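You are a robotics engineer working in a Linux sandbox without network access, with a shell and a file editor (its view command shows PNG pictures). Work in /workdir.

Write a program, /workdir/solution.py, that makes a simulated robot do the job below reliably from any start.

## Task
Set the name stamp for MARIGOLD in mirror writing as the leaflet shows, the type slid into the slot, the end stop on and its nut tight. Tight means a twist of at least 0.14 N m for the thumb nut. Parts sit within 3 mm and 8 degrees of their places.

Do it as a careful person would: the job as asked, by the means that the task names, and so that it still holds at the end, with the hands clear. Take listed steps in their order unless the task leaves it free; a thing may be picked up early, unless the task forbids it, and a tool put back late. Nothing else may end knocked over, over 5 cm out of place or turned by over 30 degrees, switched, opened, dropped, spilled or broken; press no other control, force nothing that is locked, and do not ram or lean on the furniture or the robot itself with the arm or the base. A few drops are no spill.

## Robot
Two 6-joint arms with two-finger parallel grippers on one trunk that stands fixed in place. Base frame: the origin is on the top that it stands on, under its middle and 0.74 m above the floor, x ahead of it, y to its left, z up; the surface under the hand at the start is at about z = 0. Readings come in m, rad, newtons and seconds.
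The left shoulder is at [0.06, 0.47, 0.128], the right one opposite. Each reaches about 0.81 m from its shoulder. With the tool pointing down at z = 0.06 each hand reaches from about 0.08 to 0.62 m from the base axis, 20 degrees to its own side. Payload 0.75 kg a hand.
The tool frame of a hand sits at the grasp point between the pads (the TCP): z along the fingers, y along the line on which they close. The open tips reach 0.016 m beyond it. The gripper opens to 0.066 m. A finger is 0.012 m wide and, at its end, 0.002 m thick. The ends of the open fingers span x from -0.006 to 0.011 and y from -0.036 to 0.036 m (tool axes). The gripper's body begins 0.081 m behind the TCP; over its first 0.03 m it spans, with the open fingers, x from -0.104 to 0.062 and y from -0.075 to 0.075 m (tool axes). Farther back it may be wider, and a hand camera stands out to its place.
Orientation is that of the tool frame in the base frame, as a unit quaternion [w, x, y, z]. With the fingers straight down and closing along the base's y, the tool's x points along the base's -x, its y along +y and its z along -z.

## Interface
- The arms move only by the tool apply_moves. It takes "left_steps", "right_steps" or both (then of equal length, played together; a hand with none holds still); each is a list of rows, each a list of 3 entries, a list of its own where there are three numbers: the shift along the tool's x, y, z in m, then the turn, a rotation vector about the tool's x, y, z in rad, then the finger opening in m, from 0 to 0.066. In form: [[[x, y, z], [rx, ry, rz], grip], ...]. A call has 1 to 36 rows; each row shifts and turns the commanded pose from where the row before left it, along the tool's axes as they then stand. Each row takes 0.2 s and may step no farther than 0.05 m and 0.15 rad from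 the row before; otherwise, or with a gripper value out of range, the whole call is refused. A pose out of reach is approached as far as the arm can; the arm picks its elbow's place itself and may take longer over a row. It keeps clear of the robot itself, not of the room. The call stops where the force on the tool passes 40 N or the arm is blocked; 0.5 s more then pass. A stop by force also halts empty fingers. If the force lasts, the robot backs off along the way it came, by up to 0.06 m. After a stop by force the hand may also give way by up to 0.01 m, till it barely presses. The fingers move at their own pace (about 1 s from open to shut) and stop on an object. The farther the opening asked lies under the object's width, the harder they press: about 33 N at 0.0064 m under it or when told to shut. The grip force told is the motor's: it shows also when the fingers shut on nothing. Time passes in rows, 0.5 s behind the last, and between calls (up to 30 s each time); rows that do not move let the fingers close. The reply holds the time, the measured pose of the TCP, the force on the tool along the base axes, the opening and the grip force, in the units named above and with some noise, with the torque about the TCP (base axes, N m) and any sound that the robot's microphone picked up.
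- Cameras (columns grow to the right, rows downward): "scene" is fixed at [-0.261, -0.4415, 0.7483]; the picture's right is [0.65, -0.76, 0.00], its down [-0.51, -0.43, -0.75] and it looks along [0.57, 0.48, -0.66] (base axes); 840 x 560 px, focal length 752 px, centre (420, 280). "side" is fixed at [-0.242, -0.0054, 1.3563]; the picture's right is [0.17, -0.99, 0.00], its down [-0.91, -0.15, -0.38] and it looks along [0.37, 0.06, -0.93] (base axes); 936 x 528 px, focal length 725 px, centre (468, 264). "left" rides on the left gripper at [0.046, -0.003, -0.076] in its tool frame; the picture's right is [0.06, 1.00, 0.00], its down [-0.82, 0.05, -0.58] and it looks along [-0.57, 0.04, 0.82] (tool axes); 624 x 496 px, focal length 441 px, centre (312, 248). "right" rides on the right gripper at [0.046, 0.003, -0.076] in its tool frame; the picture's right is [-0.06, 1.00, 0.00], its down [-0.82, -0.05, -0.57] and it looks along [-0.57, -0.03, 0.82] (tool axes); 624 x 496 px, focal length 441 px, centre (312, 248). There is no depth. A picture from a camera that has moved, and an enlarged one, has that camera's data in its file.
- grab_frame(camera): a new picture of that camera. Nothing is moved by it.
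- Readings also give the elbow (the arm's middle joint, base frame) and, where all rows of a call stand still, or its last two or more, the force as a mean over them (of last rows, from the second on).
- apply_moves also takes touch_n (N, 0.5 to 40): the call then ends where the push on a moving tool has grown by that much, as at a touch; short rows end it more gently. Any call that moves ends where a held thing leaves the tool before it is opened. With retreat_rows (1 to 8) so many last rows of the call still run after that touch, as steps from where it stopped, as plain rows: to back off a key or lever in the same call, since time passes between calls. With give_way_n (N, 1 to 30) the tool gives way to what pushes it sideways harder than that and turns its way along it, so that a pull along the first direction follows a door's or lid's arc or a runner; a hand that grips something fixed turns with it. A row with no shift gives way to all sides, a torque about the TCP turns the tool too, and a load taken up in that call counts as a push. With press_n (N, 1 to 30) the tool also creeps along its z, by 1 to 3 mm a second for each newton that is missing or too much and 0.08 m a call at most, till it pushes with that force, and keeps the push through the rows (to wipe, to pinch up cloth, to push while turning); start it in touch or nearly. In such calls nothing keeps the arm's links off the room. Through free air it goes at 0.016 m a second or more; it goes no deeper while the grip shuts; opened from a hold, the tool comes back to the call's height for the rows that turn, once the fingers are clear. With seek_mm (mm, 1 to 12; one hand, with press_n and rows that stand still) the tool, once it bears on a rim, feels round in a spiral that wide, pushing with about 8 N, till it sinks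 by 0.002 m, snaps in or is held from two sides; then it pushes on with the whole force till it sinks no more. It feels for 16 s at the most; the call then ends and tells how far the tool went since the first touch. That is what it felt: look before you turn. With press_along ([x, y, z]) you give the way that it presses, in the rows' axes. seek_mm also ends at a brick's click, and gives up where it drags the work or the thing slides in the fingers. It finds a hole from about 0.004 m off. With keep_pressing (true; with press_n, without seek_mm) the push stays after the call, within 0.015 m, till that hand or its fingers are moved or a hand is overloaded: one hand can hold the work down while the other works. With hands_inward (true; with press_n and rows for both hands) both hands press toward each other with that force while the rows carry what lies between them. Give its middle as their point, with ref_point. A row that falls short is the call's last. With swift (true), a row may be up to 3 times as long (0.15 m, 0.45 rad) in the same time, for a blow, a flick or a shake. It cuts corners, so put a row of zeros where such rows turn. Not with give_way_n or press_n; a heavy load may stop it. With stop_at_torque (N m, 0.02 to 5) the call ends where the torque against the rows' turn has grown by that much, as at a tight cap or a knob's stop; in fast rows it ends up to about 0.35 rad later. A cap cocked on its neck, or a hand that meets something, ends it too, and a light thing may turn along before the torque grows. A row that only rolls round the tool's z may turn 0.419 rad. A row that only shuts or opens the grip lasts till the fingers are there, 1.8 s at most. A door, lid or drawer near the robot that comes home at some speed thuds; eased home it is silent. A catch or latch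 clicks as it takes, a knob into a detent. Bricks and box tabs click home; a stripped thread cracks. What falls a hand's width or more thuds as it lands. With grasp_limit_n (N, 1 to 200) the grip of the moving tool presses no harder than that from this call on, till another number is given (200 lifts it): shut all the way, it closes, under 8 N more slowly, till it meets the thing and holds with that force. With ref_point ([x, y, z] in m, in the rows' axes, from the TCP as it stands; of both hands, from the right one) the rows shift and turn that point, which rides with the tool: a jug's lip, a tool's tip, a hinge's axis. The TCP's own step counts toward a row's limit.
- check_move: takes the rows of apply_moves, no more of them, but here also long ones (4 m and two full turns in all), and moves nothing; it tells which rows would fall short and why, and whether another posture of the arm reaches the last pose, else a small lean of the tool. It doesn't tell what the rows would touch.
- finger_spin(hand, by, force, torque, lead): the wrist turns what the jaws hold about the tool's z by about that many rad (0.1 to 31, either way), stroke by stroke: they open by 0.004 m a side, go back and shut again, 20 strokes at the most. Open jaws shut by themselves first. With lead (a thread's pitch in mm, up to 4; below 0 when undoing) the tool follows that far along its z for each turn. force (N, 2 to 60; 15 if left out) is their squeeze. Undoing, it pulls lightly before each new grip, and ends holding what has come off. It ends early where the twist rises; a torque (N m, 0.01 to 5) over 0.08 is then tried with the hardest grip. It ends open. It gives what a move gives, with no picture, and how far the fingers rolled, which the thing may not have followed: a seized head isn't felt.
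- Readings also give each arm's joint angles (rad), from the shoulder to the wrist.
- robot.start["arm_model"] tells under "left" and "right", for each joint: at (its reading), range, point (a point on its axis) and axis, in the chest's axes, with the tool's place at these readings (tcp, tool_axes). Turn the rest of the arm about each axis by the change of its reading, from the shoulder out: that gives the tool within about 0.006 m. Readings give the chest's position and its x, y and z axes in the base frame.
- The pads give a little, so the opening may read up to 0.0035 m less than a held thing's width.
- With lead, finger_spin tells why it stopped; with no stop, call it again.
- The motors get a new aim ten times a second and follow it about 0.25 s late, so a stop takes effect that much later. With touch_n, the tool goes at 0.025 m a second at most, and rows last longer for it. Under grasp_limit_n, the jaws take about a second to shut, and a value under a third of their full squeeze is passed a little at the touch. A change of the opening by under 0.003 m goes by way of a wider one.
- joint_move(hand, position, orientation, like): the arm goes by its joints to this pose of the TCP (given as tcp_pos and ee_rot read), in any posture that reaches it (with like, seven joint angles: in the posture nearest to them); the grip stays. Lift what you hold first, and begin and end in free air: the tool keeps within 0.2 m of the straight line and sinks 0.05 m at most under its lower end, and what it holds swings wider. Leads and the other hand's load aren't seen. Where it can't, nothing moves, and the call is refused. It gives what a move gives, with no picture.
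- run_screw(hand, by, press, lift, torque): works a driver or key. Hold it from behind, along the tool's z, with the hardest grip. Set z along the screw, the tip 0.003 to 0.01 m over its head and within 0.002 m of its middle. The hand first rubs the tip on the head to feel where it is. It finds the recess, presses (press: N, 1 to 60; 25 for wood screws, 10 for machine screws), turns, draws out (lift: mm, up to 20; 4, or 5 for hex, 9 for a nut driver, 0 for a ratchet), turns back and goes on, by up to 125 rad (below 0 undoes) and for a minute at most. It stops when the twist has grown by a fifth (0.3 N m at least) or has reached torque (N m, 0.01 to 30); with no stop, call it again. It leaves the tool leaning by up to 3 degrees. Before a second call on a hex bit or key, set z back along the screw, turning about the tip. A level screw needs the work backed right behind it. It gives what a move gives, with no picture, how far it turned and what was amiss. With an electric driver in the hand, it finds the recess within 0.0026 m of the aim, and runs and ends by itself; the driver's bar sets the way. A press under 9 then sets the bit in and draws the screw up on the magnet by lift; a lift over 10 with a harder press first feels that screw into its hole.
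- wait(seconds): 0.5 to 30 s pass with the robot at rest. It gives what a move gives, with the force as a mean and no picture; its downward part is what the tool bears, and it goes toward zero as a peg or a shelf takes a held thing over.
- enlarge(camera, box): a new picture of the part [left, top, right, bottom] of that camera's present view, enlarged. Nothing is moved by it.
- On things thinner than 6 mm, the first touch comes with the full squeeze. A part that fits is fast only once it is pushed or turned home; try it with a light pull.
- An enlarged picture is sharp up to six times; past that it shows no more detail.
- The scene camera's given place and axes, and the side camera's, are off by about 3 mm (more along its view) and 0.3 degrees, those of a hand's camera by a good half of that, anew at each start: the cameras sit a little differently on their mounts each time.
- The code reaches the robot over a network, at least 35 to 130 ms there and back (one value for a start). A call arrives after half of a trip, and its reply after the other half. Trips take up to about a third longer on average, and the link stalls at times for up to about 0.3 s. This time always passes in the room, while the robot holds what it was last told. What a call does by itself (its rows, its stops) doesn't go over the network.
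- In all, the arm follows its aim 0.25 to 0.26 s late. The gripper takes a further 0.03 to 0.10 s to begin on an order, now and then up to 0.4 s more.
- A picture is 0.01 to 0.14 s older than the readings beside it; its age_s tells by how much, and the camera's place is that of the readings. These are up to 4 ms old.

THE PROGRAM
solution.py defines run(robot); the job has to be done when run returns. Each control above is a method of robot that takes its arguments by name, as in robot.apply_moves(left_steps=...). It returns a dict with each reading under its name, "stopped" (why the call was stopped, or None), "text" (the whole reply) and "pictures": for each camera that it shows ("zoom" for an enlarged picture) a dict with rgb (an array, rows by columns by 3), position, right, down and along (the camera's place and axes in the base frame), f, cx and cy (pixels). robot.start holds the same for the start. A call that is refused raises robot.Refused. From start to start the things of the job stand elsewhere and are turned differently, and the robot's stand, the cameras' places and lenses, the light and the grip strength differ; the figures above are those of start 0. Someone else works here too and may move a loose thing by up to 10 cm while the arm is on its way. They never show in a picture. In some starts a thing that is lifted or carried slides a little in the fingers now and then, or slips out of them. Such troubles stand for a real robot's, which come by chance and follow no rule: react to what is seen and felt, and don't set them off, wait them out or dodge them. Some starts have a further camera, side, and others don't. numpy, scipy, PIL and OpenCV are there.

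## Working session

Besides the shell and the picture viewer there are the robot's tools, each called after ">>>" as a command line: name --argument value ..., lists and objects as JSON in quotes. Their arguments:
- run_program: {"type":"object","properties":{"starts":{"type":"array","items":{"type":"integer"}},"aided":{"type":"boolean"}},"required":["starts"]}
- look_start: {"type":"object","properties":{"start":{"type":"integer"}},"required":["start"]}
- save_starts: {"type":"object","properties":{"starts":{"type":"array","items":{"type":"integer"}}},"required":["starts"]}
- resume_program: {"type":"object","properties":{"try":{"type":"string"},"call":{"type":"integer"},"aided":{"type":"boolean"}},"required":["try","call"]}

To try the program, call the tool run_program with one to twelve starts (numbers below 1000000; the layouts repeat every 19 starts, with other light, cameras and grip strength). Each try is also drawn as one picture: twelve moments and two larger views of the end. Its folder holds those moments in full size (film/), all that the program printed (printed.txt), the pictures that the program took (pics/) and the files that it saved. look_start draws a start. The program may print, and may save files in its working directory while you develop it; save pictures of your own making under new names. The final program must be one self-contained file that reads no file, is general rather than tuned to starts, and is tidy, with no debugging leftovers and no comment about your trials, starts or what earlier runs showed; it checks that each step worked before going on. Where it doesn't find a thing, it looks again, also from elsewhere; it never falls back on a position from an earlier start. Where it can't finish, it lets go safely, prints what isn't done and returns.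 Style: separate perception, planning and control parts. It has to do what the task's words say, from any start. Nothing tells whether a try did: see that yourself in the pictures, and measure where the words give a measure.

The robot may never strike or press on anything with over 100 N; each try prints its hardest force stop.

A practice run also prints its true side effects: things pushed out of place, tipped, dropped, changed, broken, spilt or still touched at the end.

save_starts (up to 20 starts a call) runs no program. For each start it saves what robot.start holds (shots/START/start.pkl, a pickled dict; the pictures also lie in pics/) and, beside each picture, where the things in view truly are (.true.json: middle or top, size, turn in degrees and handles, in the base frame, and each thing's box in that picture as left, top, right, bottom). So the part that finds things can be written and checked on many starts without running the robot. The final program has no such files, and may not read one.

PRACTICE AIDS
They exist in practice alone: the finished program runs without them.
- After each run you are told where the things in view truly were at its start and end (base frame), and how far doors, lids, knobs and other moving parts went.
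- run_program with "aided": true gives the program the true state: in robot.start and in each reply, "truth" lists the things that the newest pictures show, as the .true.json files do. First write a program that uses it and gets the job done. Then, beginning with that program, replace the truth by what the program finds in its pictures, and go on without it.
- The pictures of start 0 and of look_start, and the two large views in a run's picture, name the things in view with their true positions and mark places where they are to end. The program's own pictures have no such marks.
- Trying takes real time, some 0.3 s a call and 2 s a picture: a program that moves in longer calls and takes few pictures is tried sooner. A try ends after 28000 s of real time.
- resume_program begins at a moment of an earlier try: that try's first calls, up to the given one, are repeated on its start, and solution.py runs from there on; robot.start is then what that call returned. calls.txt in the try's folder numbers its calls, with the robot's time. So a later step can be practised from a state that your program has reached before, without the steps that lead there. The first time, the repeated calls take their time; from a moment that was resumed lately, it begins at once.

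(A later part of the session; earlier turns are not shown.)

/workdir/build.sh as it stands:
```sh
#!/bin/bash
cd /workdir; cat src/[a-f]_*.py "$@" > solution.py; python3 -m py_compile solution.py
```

```bash
cd /workdir && sed -n 260,510p src/f_job.py
```

```text
    def persist(self, step, *arguments):
        """Repeat a step, clearing up after each mishap, till it tells that it is done."""
        troubled = False
        for _ in range(14):
            try:
                if troubled:
                    self.recover()
                troubled = False
                if step(*arguments):
                    self.failed_picks = []
                    return
            except Mishap:
                troubled = True
        raise Unfinished("it failed again and again")

    def lower_into(self, arm, place, hover, point, shifts, degrees, swing=9):
        """Lower the held thing to its place in the holder's frame, a point of it lined up from the hover height on."""
        gripped = arm.load.seat

        def sight(others=()):
            picture = arm.look()
            held = self.note_load(arm, picture, others)
            if abs(difference(arm.load.seat, gripped)[4]) > swing * DEG:
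                raise Mishap(f"the {held.shape.name} has swung in the hand")
            return self.holder_in(picture, [held])

        self.move(arm, self.scene.holder.pose @ raised(place, hover + 20) @ inverse(arm.load.seat))
        for _ in range(4):
            holder = sight()
            arm.glide(holder @ raised(place, hover + 1) @ inverse(arm.load.seat), 30, free=True)
            for _ in range(3):
                holder = sight()
                if not arm.settle(holder @ raised(place, hover) @ pose(point), arm.load.seat @ pose(point), shifts, degrees, 5):
                    break
            arm.glide(holder @ raised(place, -2) @ inverse(arm.load.seat), 12)
            holder = sight([Thing(HOLDER, holder)])
            error = difference(inverse(holder) @ arm.tool @ arm.load.seat, place)
            if error[2] < 2.8 and distance(error[3:5], 0) < 4 * DEG:
                return holder
            arm.rise(hover + 12)
        raise Mishap(f"the {arm.load.shape.name} doesn't go down into the holder")

    def note_last(self, arm, nearest):
        """Measure where along the slot the newest thing in the holder stands; if it doesn't stand there, it is lost."""
        picture, thing = arm.look(), self.scene.set[-1]
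        holder = self.holder_in(picture)
        place = inverse(self.scene.holder.pose) @ thing.pose
        facing = about_z(np.pi * round(heading(place) / np.pi))
        starts = [holder @ in_slot(along) @ facing for along in np.arange(max(nearest, place[0, 3] - 8), max(nearest, place[0, 3]) + 9, 1.5)]
        others = [Thing(HOLDER, holder)] + self.scene.set[:-1]
        fit = best_fit(refine(picture, thing.shape, start, start, belief((2, 1, 1), (1, 1, 2), holder), others) for start in starts)
        place = inverse(holder) @ fit.pose
        if fit.score < 0.68 or place[2, 3] > SLOT_FLOOR + 3:
            self.lost = self.scene.set.pop()
            raise Mishap(f"the {thing.shape.name} is not seen standing in the holder")
        thing.pose = self.scene.holder.pose @ place
        return holder, place

    def turns_up_set(self, shape, first, last):
        """Whether a thing that was lost from sight stands in the slot between two places; then it counts as set."""
        for thing in self.find(shape):
            place = inverse(self.scene.holder.pose) @ thing.pose
            if place[2, 2] > 0.98 and first < place[0, 3] < last and abs(place[1, 3]) < 3 and place[2, 3] < STUD_TOP + 3:
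                self.scene.loose.remove(thing)
                self.scene.set.append(thing)
                return True
        return False

    def leave_in_holder(self, arm):
        self.scene.set.append(Thing(arm.load.shape, arm.tool @ arm.load.seat))
        arm.let_go()

    # ---- the type

    def slide(self, arm, holder, home):
        """Slide the held piece, which stands flat in the slot, toward its home; let go and note where it then is."""
        self.scene.set.pop()
        now = inverse(holder) @ arm.tool @ arm.load.seat
        hold = about_z(np.pi * round(heading(now) / np.pi)) @ inverse(arm.load.seat)
        end = self.planner.slide_end(arm.side, hold, now[0, 3], home - OVERSHOOT)
        inside = max(now[0, 3] - 40, end)
        with suppress(Mishap):
            for along, speed, push in ((inside, 16, 30), (min(inside, end + 20), 24, 24), (end, 15, 24)):
                arm.glide(holder @ in_slot(along, -1) @ hold, speed, touch_n=push)
        self.leave_in_holder(arm)
        arm.withdraw()
        self.note_last(arm, home - 1)

    def enter(self, shape, home):
        """Stand a piece in the open end of the slot, grip it anew so that it stays flat, and slide it in."""
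        goals = [(about_z(turn), 0) for turn in np.arange(0, 6, shape.symmetry)]
        arm, goal = self.fetch(shape, range(-35, 36, 5), goals, partial(self.planner.entering, shape=shape, home=home))
        self.lower_into(arm, in_slot(ENTRY) @ goal, 8.5, (0, 0, 0), (3, 0.8, 2.5), (1.5, 2, 1.5))
        grasp = Grasp(inverse(arm.load.seat), arm.load.width, False, 0)
        self.leave_in_holder(arm)
        holder, place = self.note_last(arm, LIPS_START)
        if arm.shut_on(shape, holder @ upright(*place[:2, 3], heading(place), SLOT_FLOOR), grasp):
            self.slide(arm, holder, home)
        else:
            arm.withdraw()

    def set_type(self, index):
        """Work toward having one piece of the row at home; true once it is."""
        shape = ROW[index]
        home = SLOT_END + sum(piece.width for piece in ROW[:index]) + shape.width / 2
        if len(self.scene.set) == index and not self.turns_up_set(shape, SLOT_END, LIPS_START + shape.width / 2 + 2):
            self.enter(shape, home)
        thing = self.scene.set[index]
        place = inverse(self.scene.holder.pose) @ thing.pose
        if place[0, 3] < home + 1.6:
            return True
        sliding = partial(self.planner.sliding, shape=shape, start=place[0, 3], home=home)
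        pick = self.planner.best_pick([thing], range(-35, 36, 5), [(about_z(heading(place)), 0)], sliding, self.failed_picks)
        if pick is None:
            raise Unfinished(f"the {shape.name} can't be reached in the slot")
        self.failed_picks.append(pick)
        arm = self.arms[pick.side]
        self.move(arm, backed(thing.pose @ pick.grasp.hold), pick.grasp.width + 16)
        holder, _ = self.note_last(arm, home - 1)
        if self.grip(arm, thing, pick.grasp, self.scene.fixed[:-1]):
            self.slide(arm, holder, home)
        return False

    # ---- the end stop and its nut

    def put_stop(self):
        place = in_slot(STUD - STOP_HOLE)

        def setting(side, grasp, goal):
            hole_in_view = grasp.hold[0, 0] < 0
            cost = self.planner.lowering(side, grasp, self.scene.holder.pose @ goal, self.scene.fixed)
            return cost if hole_in_view and not grasp.crosswise else np.inf

        arm, _ = self.fetch(STOP, range(-20, 21, 5), [(place, 0)], setting)
        self.lower_into(arm, place, STUD_TOP - SLOT_FLOOR + 3, (STOP_HOLE, 0, 0), (0.6, 0.6, 2.2), (1.5, 1.5, 0.8))
        self.leave_in_holder(arm)
        arm.withdraw()
        self.note_last(arm, place[0, 3] - 2)
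        return True

    def start_nut(self):
        """Set the nut on the stud and give it its first turn, pressing lightly."""
        strokes = {side: self.planner.stroke(side) for side in SIDES}
        arm, _ = self.fetch(NUT, [0], [(np.eye(4), 0)], lambda side, *_: 5.7 - strokes[side][1] if strokes[side][1] > 2 else np.inf)
        posture, turn = strokes[arm.side]
        yaw = heading(inverse(self.scene.holder.pose) @ arm.linkage.tool(posture) @ arm.load.seat)
        place = upright(STUD, 0, yaw, STUD_TOP)
        holder = self.lower_into(arm, place, 4, (0, 0, 0), (0.5, 0.5, 2.2), (1.5, 1.5, 8), 3.5)
        arm.glide(holder @ raised(place, -3.5) @ inverse(arm.load.seat), 12)
        self.scene.set.append(Thing(NUT, self.scene.holder.pose @ place))
        arm.load = None
        arm.roll(turn - abs(arm.aim[5] - posture[5]), 0.3)

    def regrip_nut(self, arm, posture):
        """Get the fingers round the nut at the start of a stroke and shut them; returns how high the nut stands."""
        nut, opening = self.scene.set[-1], 2 * NUT_RADIUS + 12
        if distance(arm.tool[:3, 3], nut.middle) < 24:
            arm.set_grip(opening)
            arm.roll((posture[5] - arm.aim[5]) * arm.linkage.signs[5])
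        else:
            self.move(arm, backed(self.calibration.tool(arm.side, posture), 35), opening)
        for _ in range(3):
            picture = arm.look()
            holder = self.holder_in(picture)
            height = nut.pose[2, 3]
            guesses = [holder @ pose((STUD, 0, height - step)) for step in (0, 1.5)]
            fit = locate(picture, NUT, guesses, 3, belief((0.7, 0.7, 2), (0.5, 0.5, 1)), [Thing(HOLDER, holder)], 0.4)
            if fit.score < 0.6:
                self.lost = self.scene.set.pop()
                raise Mishap("the nut is not seen on the stud")
            nut.pose = self.scene.holder.pose @ inverse(holder) @ fit.pose
            tips = pose((0, 0, FINGERTIP[2]))
            goal = pose(fit.pose[:3, 3] + (0, 0, 5.5)) @ pointing(heading(arm.tool) + np.pi, 0)
            if distance(goal[:3, 3], (arm.tool @ tips)[:3, 3]) > 9:
                arm.glide(backed(goal, FINGERTIP[2]), 25)
                continue
            arm.settle(goal, tips, (1, 1.2, 2.6), (1.5, 1.5, 30), 6)
            break
        arm.set_grip(0)
        if abs(arm.opening - 2 * NUT_RADIUS + 1) > 2.5:
            raise Mishap("the fingers miss the nut")
        return nut.pose[2, 3]

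    def twist_home(self, arm):
        """Turn on in small steps; true where the nut bears the twist asked for."""
        twists = []
        while len(twists) < 16 and (len(twists) < 2 or np.mean(twists[-2:]) < self.TWIST):
            arm.roll(0.04)
            twists.append(arm.twist)
        return np.mean(twists[-2:]) >= self.TWIST or np.mean(twists[-4:]) >= self.LEAST_TWIST

    def tighten_nut(self):
        """Run the nut down, stroke by stroke, and twist it tight."""
        if self.scene.set[-1].shape is not NUT and not self.turns_up_set(NUT, STUD - 3, STUD + 3):
            self.start_nut()
        arm = max(self.arms.values(), key=lambda arm: self.planner.stroke(arm.side)[1] + 3 * (arm is self.working and arm.grip == 0))
        posture, turn = self.planner.stroke(arm.side)
        seated = False
        for rolled in np.arange(turn, 100, turn):
            height = self.regrip_nut(arm, posture)
            if rolled > 38 and height > STUD_TOP - 2.5:
                seat = inverse(arm.tool) @ self.scene.set.pop().pose
                arm.load = Load(NUT, 2 * NUT_RADIUS, seat)
                raise Mishap("the nut doesn't take the thread")
            if seated and self.twist_home(arm):
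                arm.set_grip(arm.opening + RELEASE)
                arm.withdraw()
                if height > SLOT_FLOOR + STOP_PLATE + 3.5:
                    raise Unfinished("the nut jams above the end stop")
                return True
            try:
                seated = False
                arm.roll(turn - abs(arm.aim[5] - posture[5]), 0.3, stop_at_torque=0.12)
            except Mishap:
                seated = True
        raise Unfinished("the nut doesn't get tight")

    def leave(self):
        """Put down whatever is still held and take both hands away."""
        for _ in range(3):
            with suppress(Mishap):
                if self.working and (self.working.load or self.working.grip == 0):
                    self.recover()
                if self.working:
                    self.park(self.working)
                return


def run(robot):
    stamp = Stamp(robot)
    steps = [("finding the parts", stamp.prepare)]
    steps += [(f"setting the {shape.name}", partial(stamp.persist, stamp.set_type, index)) for index, shape in enumerate(ROW)]
    steps += [("putting on the end stop", partial(stamp.persist, stamp.put_stop)),
              ("tightening the nut", partial(stamp.persist, stamp.tighten_nut))]
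    for index, (_, step) in enumerate(steps):
        try:
            step()
        except (Unfinished, Mishap) as trouble:
            print(f"Stopped, as {trouble}. Not done: {', '.join(name for name, _ in steps[index:])}.")
            break
    else:
        print("The stamp is set for MARIGOLD, the end stop is on and its nut is tight.")
    stamp.leave()
```

```bash
cd /workdir && ./build.sh src/z_debug.py && nproc && free -g | head -2 && df -h /workdir | tail -1
```

```text
2
               total        used        free      shared  buff/cache   available
Mem:               3           0           3           0           0           3
/dev/vda        252G  4.7G   77G   6% /
```

>>> run_program --starts '[3,4,5,7,9,11,10,14,15,16,18]'

```text
start 3: the program ran to its end; ended at 3123 s after 1024 calls; force stops 0; side effects: none; picture: runs/017_start3/film.png
truly, at the start (base frame, m): blank spacer middle [0.134, 0.039, 0.011], turned 20.0 degrees; letter d type middle [0.144, -0.228, 0.013], turned 176.0 degrees; letter l type middle [0.232, 0.146, 0.013], turned 150.0 degrees; letter o type middle [0.256, -0.166, 0.013], turned 14.0 degrees; letter g type middle [0.223, -0.048, 0.013], turned -173.0 degrees; letter i type middle [0.081, -0.101, 0.013], turned -11.0 degrees; letter r type middle [0.246, 0.03, 0.013], turned -26.0 degrees; letter a type middle [0.193, -0.114, 0.013], turned 117.0 degrees; letter m type middle [0.131, 0.124, 0.013], turned -131.0 degrees; blank spacer middle [0.393, 0.094, 0.011], turned 49.0 degrees; end stop middle [0.144, 0.306, 0.01], turned -155.0 degrees; thumb nut middle [0.292, 0.258, 0.007], turned -77.0 degrees; type holder middle [0.335, 0.02, 0.021], turned -90.0 degrees; pattern card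 middle [0.511, -0.137, 0.076], turned -99.0 degrees; letter n type middle [0.39, -0.24, 0.013], turned -94.0 degrees; letter e type middle [0.39, 0.28, 0.013], turned -87.0 degrees
truly, at the end (base frame, m): blank spacer middle [0.335, 0.124, 0.031], turned 90.0 degrees; letter d type middle [0.335, 0.11, 0.033], turned -90.0 degrees; letter l type middle [0.335, 0.094, 0.033], turned -90.0 degrees; letter o type middle [0.335, 0.078, 0.033], turned -90.0 degrees; letter g type middle [0.335, 0.06, 0.033], turned -90.0 degrees; letter i type middle [0.335, 0.045, 0.033], turned 90.0 degrees; letter r type middle [0.335, 0.032, 0.033], turned -90.0 degrees; letter a type middle [0.335, 0.015, 0.033], turned -90.0 degrees; letter m type middle [0.274, -0.002, 0.011], turned -72.0 degrees; blank spacer middle [0.393, 0.094, 0.011], turned 49.0 degrees; end stop middle [0.144, 0.306, 0.01], turned -155.0 degrees; thumb nut middle [0.292, 0.258, 0.007], turned -77.0 degrees; letter e type middle [0.39, 0.28, 0.013], turned -87.0 degrees; buckle middle [0.225, -0.448, 0.016], turned -90.0 degrees; leaflet middle [0.537, 0.359, 0.133], turned -94.0 degrees; knurled nut middle [0.43, -0.45, 0.005], turned -90.0 degrees
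Stopped, as the letter M was not found. Not done: setting the letter M, setting the blank, putting on the end stop, tightening the nut.

start 4: the program ran to its end; ended at 849 s after 496 calls; force stops 0; side effects: none; picture: runs/017_start4/film.png
truly, at the start (base frame, m): blank spacer middle [0.237, 0.208, 0.011], turned -170.0 degrees; letter d type middle [0.192, -0.076, 0.013], turned 137.0 degrees; letter l type middle [0.039, 0.287, 0.013], turned 142.0 degrees; letter o type middle [0.418, 0.003, 0.013], turned 46.0 degrees; letter g type middle [0.208, 0.101, 0.013], turned -163.0 degrees; letter i type middle [0.088, 0.114, 0.013], turned -86.0 degrees; letter r type middle [0.294, 0.313, 0.013], turned 121.0 degrees; letter a type middle [0.268, -0.132, 0.013], turned -93.0 degrees; letter m type middle [0.195, 0.175, 0.013], turned 96.0 degrees; blank spacer middle [0.259, 0.103, 0.011], turned 132.0 degrees; end stop middle [0.061, -0.157, 0.01], turned -166.0 degrees; thumb nut middle [0.444, -0.084, 0.007], turned -8.0 degrees; knurled nut middle [0.43, -0.47, 0.005], turned -90.0 degrees; knurled nut middle [0.43, -0.4, 0.005], turned -90.0 degrees; pattern card middle [0.554, -0.5, 0.076], turned -90.0 degrees; collar strap middle [0.345, -0.652, 0.022], turned -90.0 degrees
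truly, at the end (base frame, m): blank spacer middle [0.334, 0.028, 0.031], turned 90.0 degrees; letter d type middle [0.335, 0.159, 0.033], turned -90.0 degrees; letter l type middle [0.334, 0.144, 0.033], turned -90.0 degrees; letter o type middle [0.335, 0.127, 0.033], turned 90.0 degrees; letter g type middle [0.334, 0.109, 0.033], turned -90.0 degrees; letter i type middle [0.334, 0.095, 0.033], turned -90.0 degrees; letter r type middle [0.334, 0.081, 0.033], turned -90.0 degrees; letter a type middle [0.335, 0.064, 0.033], turned -90.0 degrees; letter m type middle [0.334, 0.045, 0.033], turned -90.0 degrees; blank spacer middle [0.334, 0.174, 0.031], turned -90.0 degrees; end stop middle [0.335, -0.013, 0.03], turned -90.0 degrees; thumb nut middle [0.335, -0.033, 0.032], turned 157.0 degrees; buckle middle [0.225, -0.398, 0.016], turned -90.0 degrees; letter e type middle [0.39, 0.33, 0.013], turned -87.0 degrees; lead ring middle [0.225, -0.462, 0.016], turned -90.0 degrees; knurled nut middle [0.43, -0.4, 0.005], turned -90.0 degrees
The stamp is set for MARIGOLD, the end stop is on and its nut is tight.

start 5: the program ran to its end; ended at 1032 s after 600 calls; force stops 0; side effects: none; picture: runs/017_start5/film.png
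truly, at the start (base frame, m): blank spacer middle [0.213, 0.167, 0.011], turned -74.0 degrees; letter d type middle [0.231, -0.105, 0.013], turned 171.0 degrees; letter l type middle [0.394, 0.187, 0.013], turned 156.0 degrees; letter o type middle [0.219, 0.122, 0.013], turned 138.0 degrees; letter g type middle [0.27, 0.389, 0.013], turned 34.0 degrees; letter i type middle [0.415, 0.113, 0.013], turned 141.0 degrees; letter r type middle [0.059, 0.25, 0.013], turned -135.0 degrees; letter a type middle [0.157, 0.096, 0.013], turned 143.0 degrees; letter m type middle [0.202, 0.054, 0.013], turned -171.0 degrees; blank spacer middle [0.346, -0.149, 0.011], turned -174.0 degrees; end stop middle [0.141, -0.192, 0.01], turned 0.0 degrees; thumb nut middle [0.216, 0.334, 0.007], turned -42.0 degrees; knurled nut middle [0.43, -0.42, 0.005], turned -90.0 degrees; pattern card middle [0.554, -0.45, 0.076], turned -90.0 degrees; collar strap middle [0.345, -0.602, 0.022], turned -90.0 degrees; knurled nut middle [0.43, -0.35, 0.005], turned -90.0 degrees
truly, at the end (base frame, m): blank spacer middle [0.334, 0.224, 0.031], turned 90.0 degrees; letter d type middle [0.334, 0.21, 0.033], turned -90.0 degrees; letter l type middle [0.334, 0.194, 0.033], turned -90.0 degrees; letter o type middle [0.334, 0.178, 0.033], turned -90.0 degrees; letter g type middle [0.334, 0.16, 0.033], turned -90.0 degrees; letter i type middle [0.334, 0.145, 0.033], turned -90.0 degrees; letter r type middle [0.334, 0.132, 0.033], turned -90.0 degrees; letter a type middle [0.334, 0.115, 0.033], turned -90.0 degrees; letter m type middle [0.335, 0.095, 0.033], turned -90.0 degrees; blank spacer middle [0.334, 0.079, 0.031], turned -90.0 degrees; end stop middle [0.335, 0.038, 0.029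], turned -90.0 degrees; thumb nut middle [0.335, 0.017, 0.032], turned 40.0 degrees; letter e type middle [0.39, 0.38, 0.013], turned -87.0 degrees; buckle middle [0.225, -0.348, 0.016], turned -90.0 degrees; lead ring middle [0.225, -0.412, 0.016], turned -90.0 degrees; cover tab middle [0.253, -0.49, 0.016], turned -90.0 degrees
The stamp is set for MARIGOLD, the end stop is on and its nut is tight.

start 7: the program ran to its end; ended at 361 s after 199 calls; force stops 1, the hardest at 40 N; side effects: none; picture: runs/017_start7/film.png
truly, at the start (base frame, m): blank spacer middle [0.201, 0.205, 0.011], turned -160.0 degrees; letter d type middle [0.381, -0.024, 0.013], turned -140.0 degrees; letter l type middle [0.141, 0.087, 0.013], turned -77.0 degrees; letter o type middle [0.203, -0.075, 0.013], turned 150.0 degrees; letter g type middle [0.376, 0.055, 0.013], turned -154.0 degrees; letter i type middle [0.084, 0.113, 0.013], turned -69.0 degrees; letter r type middle [0.196, 0.039, 0.013], turned 16.0 degrees; letter a type middle [0.239, -0.251, 0.013], turned -58.0 degrees; letter m type middle [0.143, 0.022, 0.013], turned -104.0 degrees; blank spacer middle [0.381, -0.142, 0.011], turned 156.0 degrees; end stop middle [0.151, -0.187, 0.01], turned 16.0 degrees; thumb nut middle [0.369, -0.1, 0.007], turned -68.0 degrees; letter n type middle [0.34, -0.24, 0.013], turned -94.0 degrees; pattern card middle [0.484, -0.13, 0.076], turned -90.0 degrees; type holder middle [0.285, 0.02, 0.021], turned -90.0 degrees; letter e type middle [0.34, 0.28, 0.013], turned -87.0 degrees
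truly, at the end (base frame, m): blank spacer middle [0.201, 0.205, 0.011], turned -160.0 degrees; letter d type middle [0.285, 0.11, 0.033], turned -90.0 degrees; letter l type middle [0.285, -0.057, 0.033], turned -90.0 degrees; letter o type middle [0.203, -0.075, 0.013], turned 150.0 degrees; letter g type middle [0.376, 0.055, 0.013], turned -154.0 degrees; letter i type middle [0.084, 0.113, 0.013], turned -69.0 degrees; letter r type middle [0.196, 0.039, 0.013], turned 16.0 degrees; letter a type middle [0.239, -0.251, 0.013], turned -58.0 degrees; letter m type middle [0.143, 0.022, 0.013], turned -104.0 degrees; blank spacer middle [0.285, 0.124, 0.031], turned -90.0 degrees; end stop middle [0.151, -0.187, 0.01], turned 16.0 degrees; thumb nut middle [0.369, -0.1, 0.007], turned -68.0 degrees; leaflet middle [0.498, 0.304, 0.133], turned -92.0 degrees; letter e type middle [0.34, 0.28, 0.013], turned -87.0 degrees; knurled nut middle [0.38, -0.45, 0.005], turned -90.0 degrees; letter n type middle [0.34, -0.24, 0.013], turned -94.0 degrees
Stopped, as it failed again and again. Not done: setting the letter L, setting the letter O, setting the letter G, setting the letter I, setting the letter R, setting the letter A, setting the letter M, setting the blank, putting on the end stop, tightening the nut.

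start 9: the program ran to its end; ended at 900 s after 519 calls; force stops 0; side effects: none; picture: runs/017_start9/film.png
truly, at the start (base frame, m): blank spacer middle [0.273, 0.021, 0.011], turned 95.0 degrees; letter d type middle [0.213, -0.026, 0.013], turned 82.0 degrees; letter l type middle [0.162, -0.055, 0.013], turned 179.0 degrees; letter o type middle [0.111, -0.03, 0.013], turned 8.0 degrees; letter g type middle [0.171, 0.274, 0.013], turned 111.0 degrees; letter i type middle [0.447, -0.317, 0.013], turned -154.0 degrees; letter r type middle [0.36, 0.381, 0.013], turned -47.0 degrees; letter a type middle [0.334, -0.214, 0.013], turned -161.0 degrees; letter m type middle [0.328, 0.238, 0.013], turned -65.0 degrees; blank spacer middle [0.228, 0.176, 0.011], turned -173.0 degrees; end stop middle [0.404, 0.216, 0.01], turned 57.0 degrees; thumb nut middle [0.44, -0.083, 0.007], turned 107.0 degrees; knurled nut middle [0.43, -0.45, 0.005], turned -90.0 degrees; knurled nut middle [0.43, -0.52, 0.005], turned -90.0 degrees; pattern card middle [0.554, -0.55, 0.076], turned -90.0 degrees; buckle middle [0.225, -0.448, 0.016], turned -90.0 degrees
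truly, at the end (base frame, m): blank spacer middle [0.335, -0.021, 0.031], turned -90.0 degrees; letter d type middle [0.334, 0.11, 0.033], turned -90.0 degrees; letter l type middle [0.334, 0.094, 0.033], turned -90.0 degrees; letter o type middle [0.334, 0.078, 0.033], turned 90.0 degrees; letter g type middle [0.334, 0.06, 0.033], turned -90.0 degrees; letter i type middle [0.335, 0.045, 0.033], turned 90.0 degrees; letter r type middle [0.334, 0.032, 0.033], turned -90.0 degrees; letter a type middle [0.335, 0.015, 0.033], turned -90.0 degrees; letter m type middle [0.334, -0.005, 0.033], turned -90.0 degrees; blank spacer middle [0.334, 0.124, 0.031], turned 90.0 degrees; end stop middle [0.334, -0.062, 0.03], turned -90.0 degrees; thumb nut middle [0.335, -0.083, 0.032], turned -111.0 degrees; buckle middle [0.225, -0.448, 0.016], turned -90.0 degrees; letter e type middle [0.39, 0.28, 0.013], turned -87.0 degrees; knurled nut middle [0.43, -0.45, 0.005], turned -90.0 degrees; letter n type middle [0.39, -0.24, 0.013], turned -94.0 degrees
The stamp is set for MARIGOLD, the end stop is on and its nut is tight.

start 11: the program ran to its end; ended at 815 s after 522 calls; force stops 0; side effects: none; picture: runs/017_start11/film.png
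truly, at the start (base frame, m): blank spacer middle [0.157, 0.174, 0.011], turned 128.0 degrees; letter d type middle [0.154, 0.014, 0.013], turned 92.0 degrees; letter l type middle [0.081, 0.167, 0.013], turned 106.0 degrees; letter o type middle [0.091, -0.036, 0.013], turned -54.0 degrees; letter g type middle [0.154, 0.057, 0.013], turned 73.0 degrees; letter i type middle [0.352, -0.111, 0.013], turned -132.0 degrees; letter r type middle [0.227, 0.318, 0.013], turned -61.0 degrees; letter a type middle [0.21, -0.202, 0.013], turned 93.0 degrees; letter m type middle [0.208, 0.263, 0.013], turned -168.0 degrees; blank spacer middle [0.165, -0.078, 0.011], turned 113.0 degrees; end stop middle [0.369, 0.032, 0.01], turned -69.0 degrees; thumb nut middle [0.213, 0.092, 0.007], turned -160.0 degrees; type holder middle [0.285, 0.07, 0.021], turned -90.0 degrees; pattern card middle [0.497, -0.073, 0.076], turned -97.0 degrees; letter n type middle [0.34, -0.19, 0.013], turned -94.0 degrees; letter e type middle [0.34, 0.33, 0.013], turned -87.0 degrees
truly, at the end (base frame, m): blank spacer middle [0.284, 0.174, 0.031], turned -90.0 degrees; letter d type middle [0.284, 0.16, 0.033], turned -90.0 degrees; letter l type middle [0.284, 0.144, 0.033], turned -90.0 degrees; letter o type middle [0.284, 0.128, 0.033], turned -90.0 degrees; letter g type middle [0.284, 0.11, 0.033], turned -90.0 degrees; letter i type middle [0.285, 0.095, 0.033], turned 90.0 degrees; letter r type middle [0.284, 0.082, 0.033], turned -90.0 degrees; letter a type middle [0.285, 0.065, 0.033], turned -90.0 degrees; letter m type middle [0.284, 0.045, 0.033], turned -90.0 degrees; blank spacer middle [0.284, 0.029, 0.031], turned -90.0 degrees; end stop middle [0.284, -0.012, 0.029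], turned -90.0 degrees; thumb nut middle [0.285, -0.033, 0.032], turned -83.0 degrees; letter e type middle [0.34, 0.33, 0.013], turned -87.0 degrees; leaflet middle [0.497, 0.41, 0.133], turned -88.0 degrees; knurled nut middle [0.38, -0.4, 0.005], turned -90.0 degrees; knurled nut middle [0.38, -0.47, 0.005], turned -90.0 degrees
The stamp is set for MARIGOLD, the end stop is on and its nut is tight.

start 10: the program ran to its end; ended at 1557 s after 766 calls; force stops 0; side effects: none; picture: runs/017_start10/film.png
truly, at the start (base frame, m): blank spacer middle [0.195, -0.031, 0.011], turned 48.0 degrees; letter d type middle [0.267, 0.147, 0.013], turned -37.0 degrees; letter l type middle [0.235, 0.298, 0.013], turned 157.0 degrees; letter o type middle [0.168, -0.221, 0.013], turned 127.0 degrees; letter g type middle [0.217, 0.16, 0.013], turned 72.0 degrees; letter i type middle [0.267, -0.125, 0.013], turned -72.0 degrees; letter r type middle [0.314, 0.241, 0.013], turned -166.0 degrees; letter a type middle [0.367, -0.187, 0.013], turned -102.0 degrees; letter m type middle [0.191, 0.285, 0.013], turned -107.0 degrees; blank spacer middle [0.158, -0.08, 0.011], turned 101.0 degrees; end stop middle [0.133, -0.331, 0.01], turned -121.0 degrees; thumb nut middle [0.41, -0.085, 0.007], turned 122.0 degrees; type holder middle [0.335, 0.02, 0.021], turned -90.0 degrees; letter n type middle [0.39, -0.24, 0.013], turned -94.0 degrees; letter e type middle [0.39, 0.28, 0.013], turned -87.0 degrees; pattern card middle [0.552, -0.148, 0.076], turned -86.0 degrees
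truly, at the end (base frame, m): blank spacer middle [0.335, -0.021, 0.031], turned -90.0 degrees; letter d type middle [0.334, 0.11, 0.033], turned -90.0 degrees; letter l type middle [0.335, 0.094, 0.033], turned -90.0 degrees; letter o type middle [0.335, 0.078, 0.033], turned -90.0 degrees; letter g type middle [0.334, 0.06, 0.033], turned -90.0 degrees; letter i type middle [0.335, 0.045, 0.033], turned 90.0 degrees; letter r type middle [0.334, 0.032, 0.033], turned -90.0 degrees; letter a type middle [0.335, 0.015, 0.033], turned -90.0 degrees; letter m type middle [0.334, -0.005, 0.033], turned -90.0 degrees; blank spacer middle [0.334, 0.124, 0.031], turned 90.0 degrees; end stop middle [0.17, -0.065, 0.01], turned -60.0 degrees; thumb nut middle [0.41, -0.085, 0.007], turned 122.0 degrees; letter e type middle [0.39, 0.28, 0.013], turned -87.0 degrees; buckle middle [0.225, -0.448, 0.016], turned -90.0 degrees; leaflet middle [0.543, 0.358, 0.133], turned -82.0 degrees; knurled nut middle [0.43, -0.45, 0.005], turned -90.0 degrees
Stopped, as the end stop could not be taken. Not done: putting on the end stop, tightening the nut.

start 14: the program ran to its end; ended at 807 s after 490 calls; force stops 0; side effects: none; picture: runs/017_start14/film.png
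truly, at the start (base frame, m): blank spacer middle [0.266, -0.002, 0.011], turned 22.0 degrees; letter d type middle [0.203, -0.075, 0.013], turned -57.0 degrees; letter l type middle [0.314, 0.362, 0.013], turned 92.0 degrees; letter o type middle [0.223, 0.217, 0.013], turned -26.0 degrees; letter g type middle [0.417, 0.068, 0.013], turned 87.0 degrees; letter i type middle [0.139, -0.124, 0.013], turned 93.0 degrees; letter r type middle [0.081, 0.325, 0.013], turned -59.0 degrees; letter a type middle [0.207, 0.044, 0.013], turned -34.0 degrees; letter m type middle [0.198, -0.02, 0.013], turned -36.0 degrees; blank spacer middle [0.327, -0.14, 0.011], turned -94.0 degrees; end stop middle [0.309, -0.216, 0.01], turned -174.0 degrees; thumb nut middle [0.36, -0.063, 0.007], turned -129.0 degrees; knurled nut middle [0.43, -0.42, 0.005], turned -90.0 degrees; pattern card middle [0.554, -0.45, 0.076], turned -90.0 degrees; collar strap middle [0.345, -0.602, 0.022], turned -90.0 degrees; knurled nut middle [0.43, -0.35, 0.005], turned -90.0 degrees
truly, at the end (base frame, m): blank spacer middle [0.334, 0.224, 0.031], turned -90.0 degrees; letter d type middle [0.335, 0.209, 0.033], turned -90.0 degrees; letter l type middle [0.335, 0.194, 0.033], turned -90.0 degrees; letter o type middle [0.335, 0.177, 0.033], turned 90.0 degrees; letter g type middle [0.335, 0.159, 0.033], turned -90.0 degrees; letter i type middle [0.335, 0.145, 0.033], turned -90.0 degrees; letter r type middle [0.335, 0.131, 0.033], turned -90.0 degrees; letter a type middle [0.335, 0.114, 0.033], turned -90.0 degrees; letter m type middle [0.334, 0.095, 0.033], turned -90.0 degrees; blank spacer middle [0.334, 0.078, 0.031], turned -90.0 degrees; end stop middle [0.335, 0.037, 0.03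], turned -90.0 degrees; thumb nut middle [0.335, 0.017, 0.032], turned 18.0 degrees; letter e type middle [0.39, 0.38, 0.013], turned -87.0 degrees; buckle middle [0.225, -0.348, 0.016], turned -90.0 degrees; lead ring middle [0.225, -0.412, 0.016], turned -90.0 degrees; parts rest middle [0.225, -0.43, 0.007], turned -90.0 degrees
The stamp is set for MARIGOLD, the end stop is on and its nut is tight.

start 15: the program ran to its end; ended at 958 s after 553 calls; force stops 0; side effects: none; picture: runs/017_start15/film.png
truly, at the start (base frame, m): blank spacer middle [0.273, 0.268, 0.011], turned -143.0 degrees; letter d type middle [0.245, -0.153, 0.013], turned -58.0 degrees; letter l type middle [0.274, 0.034, 0.013], turned 25.0 degrees; letter o type middle [0.39, -0.166, 0.013], turned 24.0 degrees; letter g type middle [0.319, 0.253, 0.013], turned -98.0 degrees; letter i type middle [0.121, -0.132, 0.013], turned -43.0 degrees; letter r type middle [0.095, 0.236, 0.013], turned 1.0 degrees; letter a type middle [0.197, -0.137, 0.013], turned -73.0 degrees; letter m type middle [0.283, 0.191, 0.013], turned -143.0 degrees; blank spacer middle [0.392, 0.027, 0.011], turned -127.0 degrees; end stop middle [0.219, -0.027, 0.01], turned -159.0 degrees; thumb nut middle [0.245, 0.39, 0.007], turned 54.0 degrees; leaflet middle [0.553, 0.293, 0.133], turned -85.0 degrees; type holder middle [0.335, 0.02, 0.021], turned -90.0 degrees; letter e type middle [0.39, 0.28, 0.013], turned -87.0 degrees; pattern card middle [0.55, -0.142, 0.076], turned -81.0 degrees
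truly, at the end (base frame, m): blank spacer middle [0.336, 0.124, 0.031], turned 90.0 degrees; letter d type middle [0.335, 0.109, 0.033], turned -90.0 degrees; letter l type middle [0.335, 0.094, 0.033], turned -90.0 degrees; letter o type middle [0.335, 0.077, 0.033], turned -90.0 degrees; letter g type middle [0.335, 0.059, 0.033], turned -90.0 degrees; letter i type middle [0.335, 0.045, 0.033], turned 90.0 degrees; letter r type middle [0.335, 0.031, 0.033], turned -90.0 degrees; letter a type middle [0.335, 0.014, 0.033], turned -90.0 degrees; letter m type middle [0.335, -0.005, 0.033], turned -90.0 degrees; blank spacer middle [0.335, -0.022, 0.031], turned 90.0 degrees; end stop middle [0.335, -0.064, 0.029], turned -91.0 degrees; thumb nut middle [0.335, -0.083, 0.032], turned -116.0 degrees; buckle middle [0.225, -0.448, 0.016], turned -90.0 degrees; letter e type middle [0.39, 0.28, 0.013], turned -87.0 degrees; knurled nut middle [0.43, -0.45, 0.005], turned -90.0 degrees; letter n type middle [0.39, -0.24, 0.013], turned -94.0 degrees
The stamp is set for MARIGOLD, the end stop is on and its nut is tight.

start 16: the program ran to its end; ended at 1073 s after 639 calls; force stops 0; side effects: none; picture: runs/017_start16/film.png
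truly, at the start (base frame, m): blank spacer middle [0.166, 0.023, 0.011], turned -127.0 degrees; letter d type middle [0.182, -0.065, 0.013], turned -92.0 degrees; letter l type middle [0.214, -0.098, 0.013], turned 92.0 degrees; letter o type middle [0.312, -0.27, 0.013], turned -107.0 degrees; letter g type middle [0.206, 0.283, 0.013], turned 10.0 degrees; letter i type middle [0.219, 0.006, 0.013], turned -166.0 degrees; letter r type middle [0.368, 0.277, 0.013], turned 29.0 degrees; letter a type middle [0.263, -0.163, 0.013], turned 179.0 degrees; letter m type middle [0.256, -0.09, 0.013], turned -85.0 degrees; blank spacer middle [0.395, -0.059, 0.011], turned -151.0 degrees; end stop middle [0.389, 0.145, 0.01], turned 115.0 degrees; thumb nut middle [0.416, 0.077, 0.007], turned -17.0 degrees; type holder middle [0.335, -0.03, 0.021], turned -90.0 degrees; letter e type middle [0.39, 0.23, 0.013], turned -87.0 degrees; pattern card middle [0.543, -0.133, 0.076], turned -96.0 degrees; letter n type middle [0.39, -0.29, 0.013], turned -94.0 degrees
truly, at the end (base frame, m): blank spacer middle [0.335, 0.074, 0.031], turned 90.0 degrees; letter d type middle [0.335, 0.059, 0.033], turned -90.0 degrees; letter l type middle [0.335, 0.044, 0.033], turned -90.0 degrees; letter o type middle [0.335, 0.027, 0.033], turned -90.0 degrees; letter g type middle [0.335, 0.009, 0.033], turned -90.0 degrees; letter i type middle [0.335, -0.005, 0.033], turned -90.0 degrees; letter r type middle [0.335, -0.019, 0.033], turned -90.0 degrees; letter a type middle [0.335, -0.036, 0.033], turned -90.0 degrees; letter m type middle [0.335, -0.055, 0.033], turned -90.0 degrees; blank spacer middle [0.335, -0.072, 0.031], turned 90.0 degrees; end stop middle [0.334, -0.113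, 0.029], turned -90.0 degrees; thumb nut middle [0.335, -0.133, 0.032], turned 174.0 degrees; letter n type middle [0.39, -0.29, 0.013], turned -94.0 degrees; buckle middle [0.225, -0.498, 0.016], turned -90.0 degrees; letter e type middle [0.39, 0.23, 0.013], turned -87.0 degrees; knurled nut middle [0.43, -0.5, 0.005], turned -90.0 degrees
The stamp is set for MARIGOLD, the end stop is on and its nut is tight.

start 18: the program ran to its end; ended at 1123 s after 669 calls; force stops 0; side effects: none; picture: runs/017_start18/film.png
truly, at the start (base frame, m): blank spacer middle [0.129, 0.275, 0.011], turned 94.0 degrees; letter d type middle [0.339, -0.235, 0.013], turned -168.0 degrees; letter l type middle [0.444, 0.034, 0.013], turned 162.0 degrees; letter o type middle [0.399, -0.168, 0.013], turned -31.0 degrees; letter g type middle [0.154, 0.104, 0.013], turned -138.0 degrees; letter i type middle [0.148, 0.032, 0.013], turned 145.0 degrees; letter r type middle [0.168, 0.21, 0.013], turned 34.0 degrees; letter a type middle [0.11, -0.261, 0.013], turned -22.0 degrees; letter m type middle [0.433, -0.044, 0.013], turned 120.0 degrees; blank spacer middle [0.228, 0.031, 0.011], turned -22.0 degrees; end stop middle [0.241, -0.193, 0.01], turned -155.0 degrees; thumb nut middle [0.252, 0.286, 0.007], turned -86.0 degrees; leaflet middle [0.549, 0.29, 0.133], turned -98.0 degrees; letter e type middle [0.39, 0.28, 0.013], turned -87.0 degrees; type holder middle [0.335, 0.02, 0.021], turned -90.0 degrees; letter n type middle [0.39, -0.24, 0.013], turned -94.0 degrees
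truly, at the end (base frame, m): blank spacer middle [0.335, -0.022, 0.031], turned -90.0 degrees; letter d type middle [0.335, 0.11, 0.033], turned -90.0 degrees; letter l type middle [0.335, 0.094, 0.033], turned -90.0 degrees; letter o type middle [0.334, 0.078, 0.033], turned -90.0 degrees; letter g type middle [0.334, 0.059, 0.033], turned -90.0 degrees; letter i type middle [0.335, 0.045, 0.033], turned 90.0 degrees; letter r type middle [0.335, 0.032, 0.033], turned -90.0 degrees; letter a type middle [0.334, 0.015, 0.033], turned -90.0 degrees; letter m type middle [0.335, -0.005, 0.033], turned -90.0 degrees; blank spacer middle [0.335, 0.124, 0.031], turned 90.0 degrees; end stop middle [0.335, -0.062, 0.03], turned -91.0 degrees; thumb nut middle [0.335, -0.083, 0.032], turned 134.0 degrees; letter e type middle [0.39, 0.28, 0.013], turned -87.0 degrees; knurled nut middle [0.43, -0.45, 0.005], turned -90.0 degrees; letter n type middle [0.39, -0.24, 0.013], turned -94.0 degrees; lead ring middle [0.225, -0.512, 0.016], turned -90.0 degrees
The stamp is set for MARIGOLD, the end stop is on and its nut is tight.
```

```bash
cd /workdir && echo ---7 && grep -v '^\[[0-9]*\]    ' runs/017_start7/log.txt | head -5; tail -60 runs/017_start7/log.txt | cut -c1-220
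```

```text
---7
[63] prepared 13 things A D E G I L M N O R blank end stop thumb nut [282.2  17.4 -89.9]
[63] STEP set_type 0
[63]   take blank at [ 377.5 -144.1    0. ] -22 right tilt -15 x [-1.  0.]  open 42 cost 0.5 goal [0. 0.]
[88] STOPPED apply_moves stopped in row 6 (right hand): the force on the tool passed its limit at 40 N (the readings are from after the stop); the commanded pose is now the measured one
[89] MISHAP in send stopped in row 6 (right hand): the force on the tool passed its limit at 40 N (the readings are from after the stop); the commanded pose is now the measured one
[93]     slid right home -104.3 off [143.2  -0.5   0.3] [  1.9   0.6 179.2]
[96]       note_last p040 blank 0.87 1.00 [1.5 0.4 0.7] [-0.6 -0.2 -0.4]
[98]       grip p041 blank 0.86 1.00 [0.4 0.2 0.8] [ 0.5 -0.7 -1.3]
[100]       grip p042 blank 0.78 1.00 [ 0.2 -0.2 -0.1] [0.1 0.2 0.6]
[108]       note_last p043 blank 0.92 1.00 [-0.2  0.7 -1.7] [1.5 0.1 1.5]
[108]     slid left home -104.3 off [ 0.5 -0.5  0.3] [  -0.7   -0.4 -179.2]
[108] STEP set_type 1
[108]   take letter D at [379.6 -24.9  -0.1] -139 right tilt 10 x [-1.  0.]  open 42 cost 0.4 goal [0. 0.]
[111]       take p044 letter D 0.88 1.00 [-1.6 -0.3 -0.8] [ 0.   0.1 -0.9]
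[113]       grip p045 letter D 0.86 1.00 [-0.2 -0.1 -0.2] [0.1 0.1 0.1]
[115]       grip p046 letter D 0.87 1.00 [-0.3 -0.2 -0.3] [-0.1  0.  -0.2]
[125]     lowered [ 0.5  0.  -1.1] [ 0.1  0.5 -0.3]
[128]       note_last p051 letter D 0.91 0.95 [ 0.3 -0.1  0.4] [0.1 0.  0.3]
[130] STOPPED apply_moves stopped in row 15 (right hand): the force on the tool changed by as much as was asked; the commanded pose now lies on the row's line, as far along as the tool got
[131] MISHAP in send stopped in row 15 (right hand): the force on the tool changed by as much as was asked; the commanded pose now lies on the row's line, as far along as the tool got
[135]       note_last p052 letter D 0.86 1.00 [ 0.4  0.2 -0.9] [ 2.6 -0.9 -0.8]
[135]     slid right home -89.8 off [136.1   0.2  -0.2] [ 0.2  1.2 -1.9]
[138]       note_last p053 letter D 0.89 1.00 [ 0.5 -0.8  0.1] [-0.8  0.3  2.8]
[140]       grip p054 letter D 0.92 1.00 [ 0.3 -0.8  0.2] [-0.2 -0.6 -0.9]
[142]       grip p055 letter D 0.89 1.00 [ 0.2  0.9 -0.3] [ 0.3 -0.3 -0.3]
[148]       settle by grip from [0.8 2.4 1.1] [ 0.1 -0.8 -0.4] n=6 to [ 1.4 -1.7 -1.3] [-0.8 -0.7 -0.1]
[156]       note_last p056 letter D 0.94 1.00 [ 0.3  0.2 -1.5] [ 1.3 -0.2  0.2]
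[156]     slid left home -89.8 off [ 0.7 -0.3 -1.3] [0.3 0.2 0.2]
[156] STEP set_type 2
[156]   take letter L at [139.   84.2  -0.1] -77 left tilt 0 x [-1.  0.]  open 42 cost 0.2 goal [0. 0.]
[158]       take p057 letter L 0.90 1.00 [-1.  -0.6 -0.6] [-0.1 -0.  -0. ]
[160]       grip p058 letter L 0.90 1.00 [ 0.4  0.5 -0.4] [-0.2 -0.   0.3]
[162]       grip p059 letter L 0.91 1.00 [0.  0.1 0.5] [ 0.2 -0.  -0.1]
[175]       settle by lower_into from [ 1.6  1.2 -0.6] [-0.1 -0.8 -0.1] n=5 to [ 0.2 -1.8 -3. ] [-0.6 -0.4 -0. ]
[181]       settle by lower_into from [-0.  -1.8 -3. ] [-0.5 -0.5 -0.3] n=5 to [-1.   3.5 -5.1] [-0.3 -0.3 -0.1]
[187]       settle by lower_into from [-0.9  3.6 -5.7] [-0.  -0.6 -0. ] n=5 to [ 0.6 -2.1  4.4] [-3.4 -1.4 -0.2]
[189]     lowered [ 1.5  0.1 -0.1] [-0.1  0.1  0.1]
[192]       note_last p066 letter L 0.94 1.00 [ 0.7 -0.3  0.2] [ 0.   0.  -0.1]
[198] MISHAP in glide the pose is out of reach
[198]   RECOVER
[198] MISHAP in glide the pose is out of reach
[198]   RECOVER
[198] MISHAP in glide the pose is out of reach
[198]   RECOVER
[198] MISHAP in glide the pose is out of reach
[198]   RECOVER
[198] MISHAP in glide the pose is out of reach
[198]   RECOVER
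[198] MISHAP in glide the pose is out of reach
[198]   RECOVER
[198] MISHAP in glide the pose is out of reach
[198]   RECOVER
[198] MISHAP in glide the pose is out of reach
[198]   RECOVER
[198] MISHAP in glide the pose is out of reach
[198]   RECOVER
[198] MISHAP in glide the pose is out of reach
[198]   RECOVER
[198] MISHAP in glide the pose is out of reach
[198]   RECOVER
[198] MISHAP in glide the pose is out of reach
[198]   RECOVER
[198] MISHAP in glide the pose is out of reach
[198]   RECOVER
[198] MISHAP in glide the pose is out of reach
```

```bash
cd /workdir && echo ---3 && awk '/STEP set_type 8/{f=1} f' runs/017_start3/log.txt | cut -c1-260 | head -70
```

```text
---3
[427] STEP set_type 8
[427]   take letter M at [136.5 124.8  -0. ] -131 left tilt 5 x [ 1. -0.]  open 42 cost 0.1 goal [0. 0.]
[430]       take p155 letter M 0.89 1.00 [ 0.9 -1.4 -1.4] [ 0.1 -0.2  0.1]
[432]       grip p156 letter M 0.91 1.00 [ 0.4 -0.1  0.2] [ 0.1 -0.1 -0. ]
[434]       grip p157 letter M 0.88 1.00 [-0.6  0.   0.2] [ 0.   0.2 -0.1]
[440] STOPPED apply_moves stopped in row 14 (left hand): the held thing left the tool; the commanded pose is now the measured one
[441] MISHAP in send stopped in row 14 (left hand): the held thing left the tool; the commanded pose is now the measured one
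[441]   RECOVER
[444]   LOOK FOR letter M [294.9 -37.8  57.3] 130
[446]   inspect left [285.   0.  10.] p159
[448]   inspect left [365.   0.  10.] p160
[450]   inspect left [180.   0.  10.] p161
[453]   inspect right [ 315. -135.   10.] p162
[455]   inspect right [ 185. -105.   10.] p163
[457]   inspect right [278.9  -2.5  10. ] p164
[459]   inspect right [278.9  -2.5  10. ] p165
[461]   inspect right [278.9  -2.5  10. ] p166
[461]     fallen? letter M ['p164', 'p165', 'p166'] at [278.9  -2.5  10. ] leaning False 8s 0.39 [314.1 -31.1  55.2] up [-0.  -1.  -0.2] | 0.35 [314.2 -27.3  55.3] up [ 0.   1.  -0.2] | 0.33 [299.2   2.6  44.1] up [ 0.  0. -1.]
[464]   inspect right [ 312.5 -111.5   10. ] p167
[466]   inspect right [ 312.5 -111.5   10. ] p168
[468]   inspect right [ 312.5 -111.5   10. ] p169
[468]     fallen? letter M ['p167', 'p168', 'p169'] at [ 312.5 -111.5   10. ] leaning False 7s 0.40 [316.  -77.7  58. ] up [ 1.  -0.  -0.1] | 0.36 [314.2 -90.5  61.3] up [ 0. -0. -1.] | 0.34 [314.4 -87.   61.3] up [-0.  0. -1.]
[470]   inspect right [ 344.5 -104.    10. ] p170
[472]   inspect right [ 344.5 -104.    10. ] p171
[475]   inspect right [ 344.5 -104.    10. ] p172
[475]     fallen? letter M ['p170', 'p171', 'p172'] at [ 344.5 -104.    10. ] leaning False 7s 0.38 [ 345.  -102.7   58.7] up [ 0.  -1.  -0.3] | 0.38 [ 345.1 -102.7   58.7] up [-0.   1.  -0.3] | 0.36 [354.4 -80.2  61.5] up [-0.  0. -1.]
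[477]   inspect right [ 369.5 -106.5   10. ] p173
[479]   inspect right [ 369.5 -106.5   10. ] p174
[482]   inspect right [ 369.5 -106.5   10. ] p175
[482]     fallen? letter M ['p173', 'p174', 'p175'] at [ 369.5 -106.5   10. ] leaning False 6s 0.30 [ 338.1 -101.6   61.2] up [-0. -0. -1.] | 0.30 [ 338.1 -101.6   61.2] up [ 0.  0. -1.] | 0.28 [379.7 -72.5  58.4] up [ 0.   1.  -0.2]
[484]   inspect right [ 339.  -131.8   10. ] p176
[486]   inspect right [ 339.  -131.8   10. ] p177
[489]   inspect right [ 339.  -131.8   10. ] p178
[489]     fallen? letter M ['p176', 'p177', 'p178'] at [ 339.  -131.8   10. ] leaning False 8s 0.39 [ 345.4 -109.9   58.4] up [ 0.   1.  -0.2] | 0.35 [ 344.1 -109.6   58.4] up [-0.  -1.  -0.2] | 0.35 [ 353.5 -104.6   58.5] up [-0.  -1.  -0.2]
[491]   inspect right [339.7 -26.1  29.5] p179
[493]   inspect right [339.7 -26.1  29.5] p180
[495]   inspect right [339.7 -26.1  29.5] p181
[495]     fallen? letter M ['p179', 'p180', 'p181'] at [339.7 -26.1  29.5] leaning False 8s 0.44 [346.2  11.7  61.2] up [ 0.  0. -1.] | 0.44 [346.2  11.7  61.2] up [-0. -0. -1.] | 0.39 [340.1  11.6  58.9] up [ 0.   1.  -0.3]
[497]   inspect right [339.3 -70.3  29.5] p182
[499]   inspect right [339.3 -70.3  29.5] p183
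[501]   inspect right [339.3 -70.3  29.5] p184
[501]     fallen? letter M ['p182', 'p183', 'p184'] at [339.3 -70.3  29.5] leaning False 7s 0.41 [347.6 -61.5  58.4] up [-0.   1.  -0.2] | 0.40 [347.6 -60.   58.4] up [ 0.  -1.  -0.2] | 0.29 [341.5 -65.   58.4] up [-0.  -1.  -0.2]
[504]   inspect left [340.2  18.1  29.5] p185
[506]   inspect left [340.2  18.1  29.5] p186
[508]   inspect left [340.2  18.1  29.5] p187
[508]     fallen? letter M ['p185', 'p186', 'p187'] at [340.2  18.1  29.5] leaning False 7s 0.58 [341.8  31.6  61.2] up [ 0.  0. -1.] | 0.55 [342.9  31.6  61.2] up [-0. -0. -1.] | 0.51 [342.4  31.9  61.2] up [ 0.  0. -1.]
[510]   inspect left [340.7  62.3  29.5] p188
[512]   inspect left [340.7  62.3  29.5] p189
[514]   inspect left [340.7  62.3  29.5] p190
[514]     fallen? letter M ['p188', 'p189', 'p190'] at [340.7  62.3  29.5] leaning False 8s 0.58 [341.6  41.7  61.6] up [ 0.1 -0.  -1. ] | 0.57 [342.1  91.5  61.3] up [-0. -0. -1.] | 0.57 [341.9  42.4  61.6] up [-0.  0. -1.]
[516]   inspect left [341.1 106.5  29.5] p191
[518]   inspect left [341.1 106.5  29.5] p192
[520]   inspect left [341.1 106.5  29.5] p193
[520]     fallen? letter M ['p191', 'p192', 'p193'] at [341.1 106.5  29.5] leaning False 7s 0.59 [342.5  91.5  61.1] up [-0. -0. -1.] | 0.53 [342.5  91.2  61.1] up [ 0.  0. -1.] | 0.51 [337.8  76.9  58.8] up [-0.   1.  -0.3]
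[520]     fallen? letter M ['p164', 'p165', 'p166'] at [278.9  -2.5  10. ] leaning True 24s 0.43 [315.1 -27.8  59.6] up [-1.  -0.  -0.2] | 0.41 [312.9 -28.5  60. ] up [ 0. -1. -0.] | 0.38 [313.  -26.9  60. ] up [-0.  1. -0.]
[520]     fallen? letter M ['p167', 'p168', 'p169'] at [ 312.5 -111.5   10. ] leaning True 25s 0.44 [317.3 -74.4  59.7] up [ 0.1 -1.  -0.3] | 0.40 [317.  -76.1  62.9] up [-0.7 -0.6 -0.2] | 0.40 [322.1 -73.9  63.7] up [ 0.2 -0.6 -0.8]
[520]     fallen? letter M ['p170', 'p171', 'p172'] at [ 344.5 -104.    10. ] leaning True 24s 0.46 [349.1 -78.   62.8] up [-0.1  0.  -1. ] | 0.43 [308.  -89.4  62.8] up [-0.   0.4 -0.9] | 0.41 [352.  -77.9  62.4] up [ 0.1 -0.2 -1. ]
[520]     fallen? letter M ['p173', 'p174', 'p175'] at [ 369.5 -106.5   10. ] leaning True 25s 0.41 [328.  -86.3  63.9] up [-0.4 -0.1 -0.9] | 0.34 [330.  -87.3  63.2] up [-0.1 -0.2 -1. ] | 0.33 [379.5 -77.7  59. ] up [-0.  -1.  -0.1]
[520]     fallen? letter M ['p176', 'p177', 'p178'] at [ 339.  -131.8   10. ] leaning True 25s 0.39 [ 353.1 -113.4   62.9] up [ 0.1 -0.3 -1. ] | 0.38 [ 349.9 -102.9   61.6] up [-0.2 -0.9 -0.4] | 0.34 [347.8 -99.6  64.3] up [ 0.3  0.4 -0.8]
[520]   now known []
[520]   LOOK FOR letter M [340.2  18.2  12.3] 700
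[522]   inspect left [415.  45.  10.] p194
[524]   inspect left [195. 180.  10.] p195
[526]   inspect left [265. 325.  10.] p196
[528]   inspect left [ 65. 295.  10.] p197
[530]   inspect left [365. 215.  10.] p198
[532]   inspect left [390. 355.  10.] p199
[534]   inspect left [160. 345.  10.] p200
[536]   inspect left [470. 100.  10.] p201
[538]   inspect left [180.   0.  10.] p202
```

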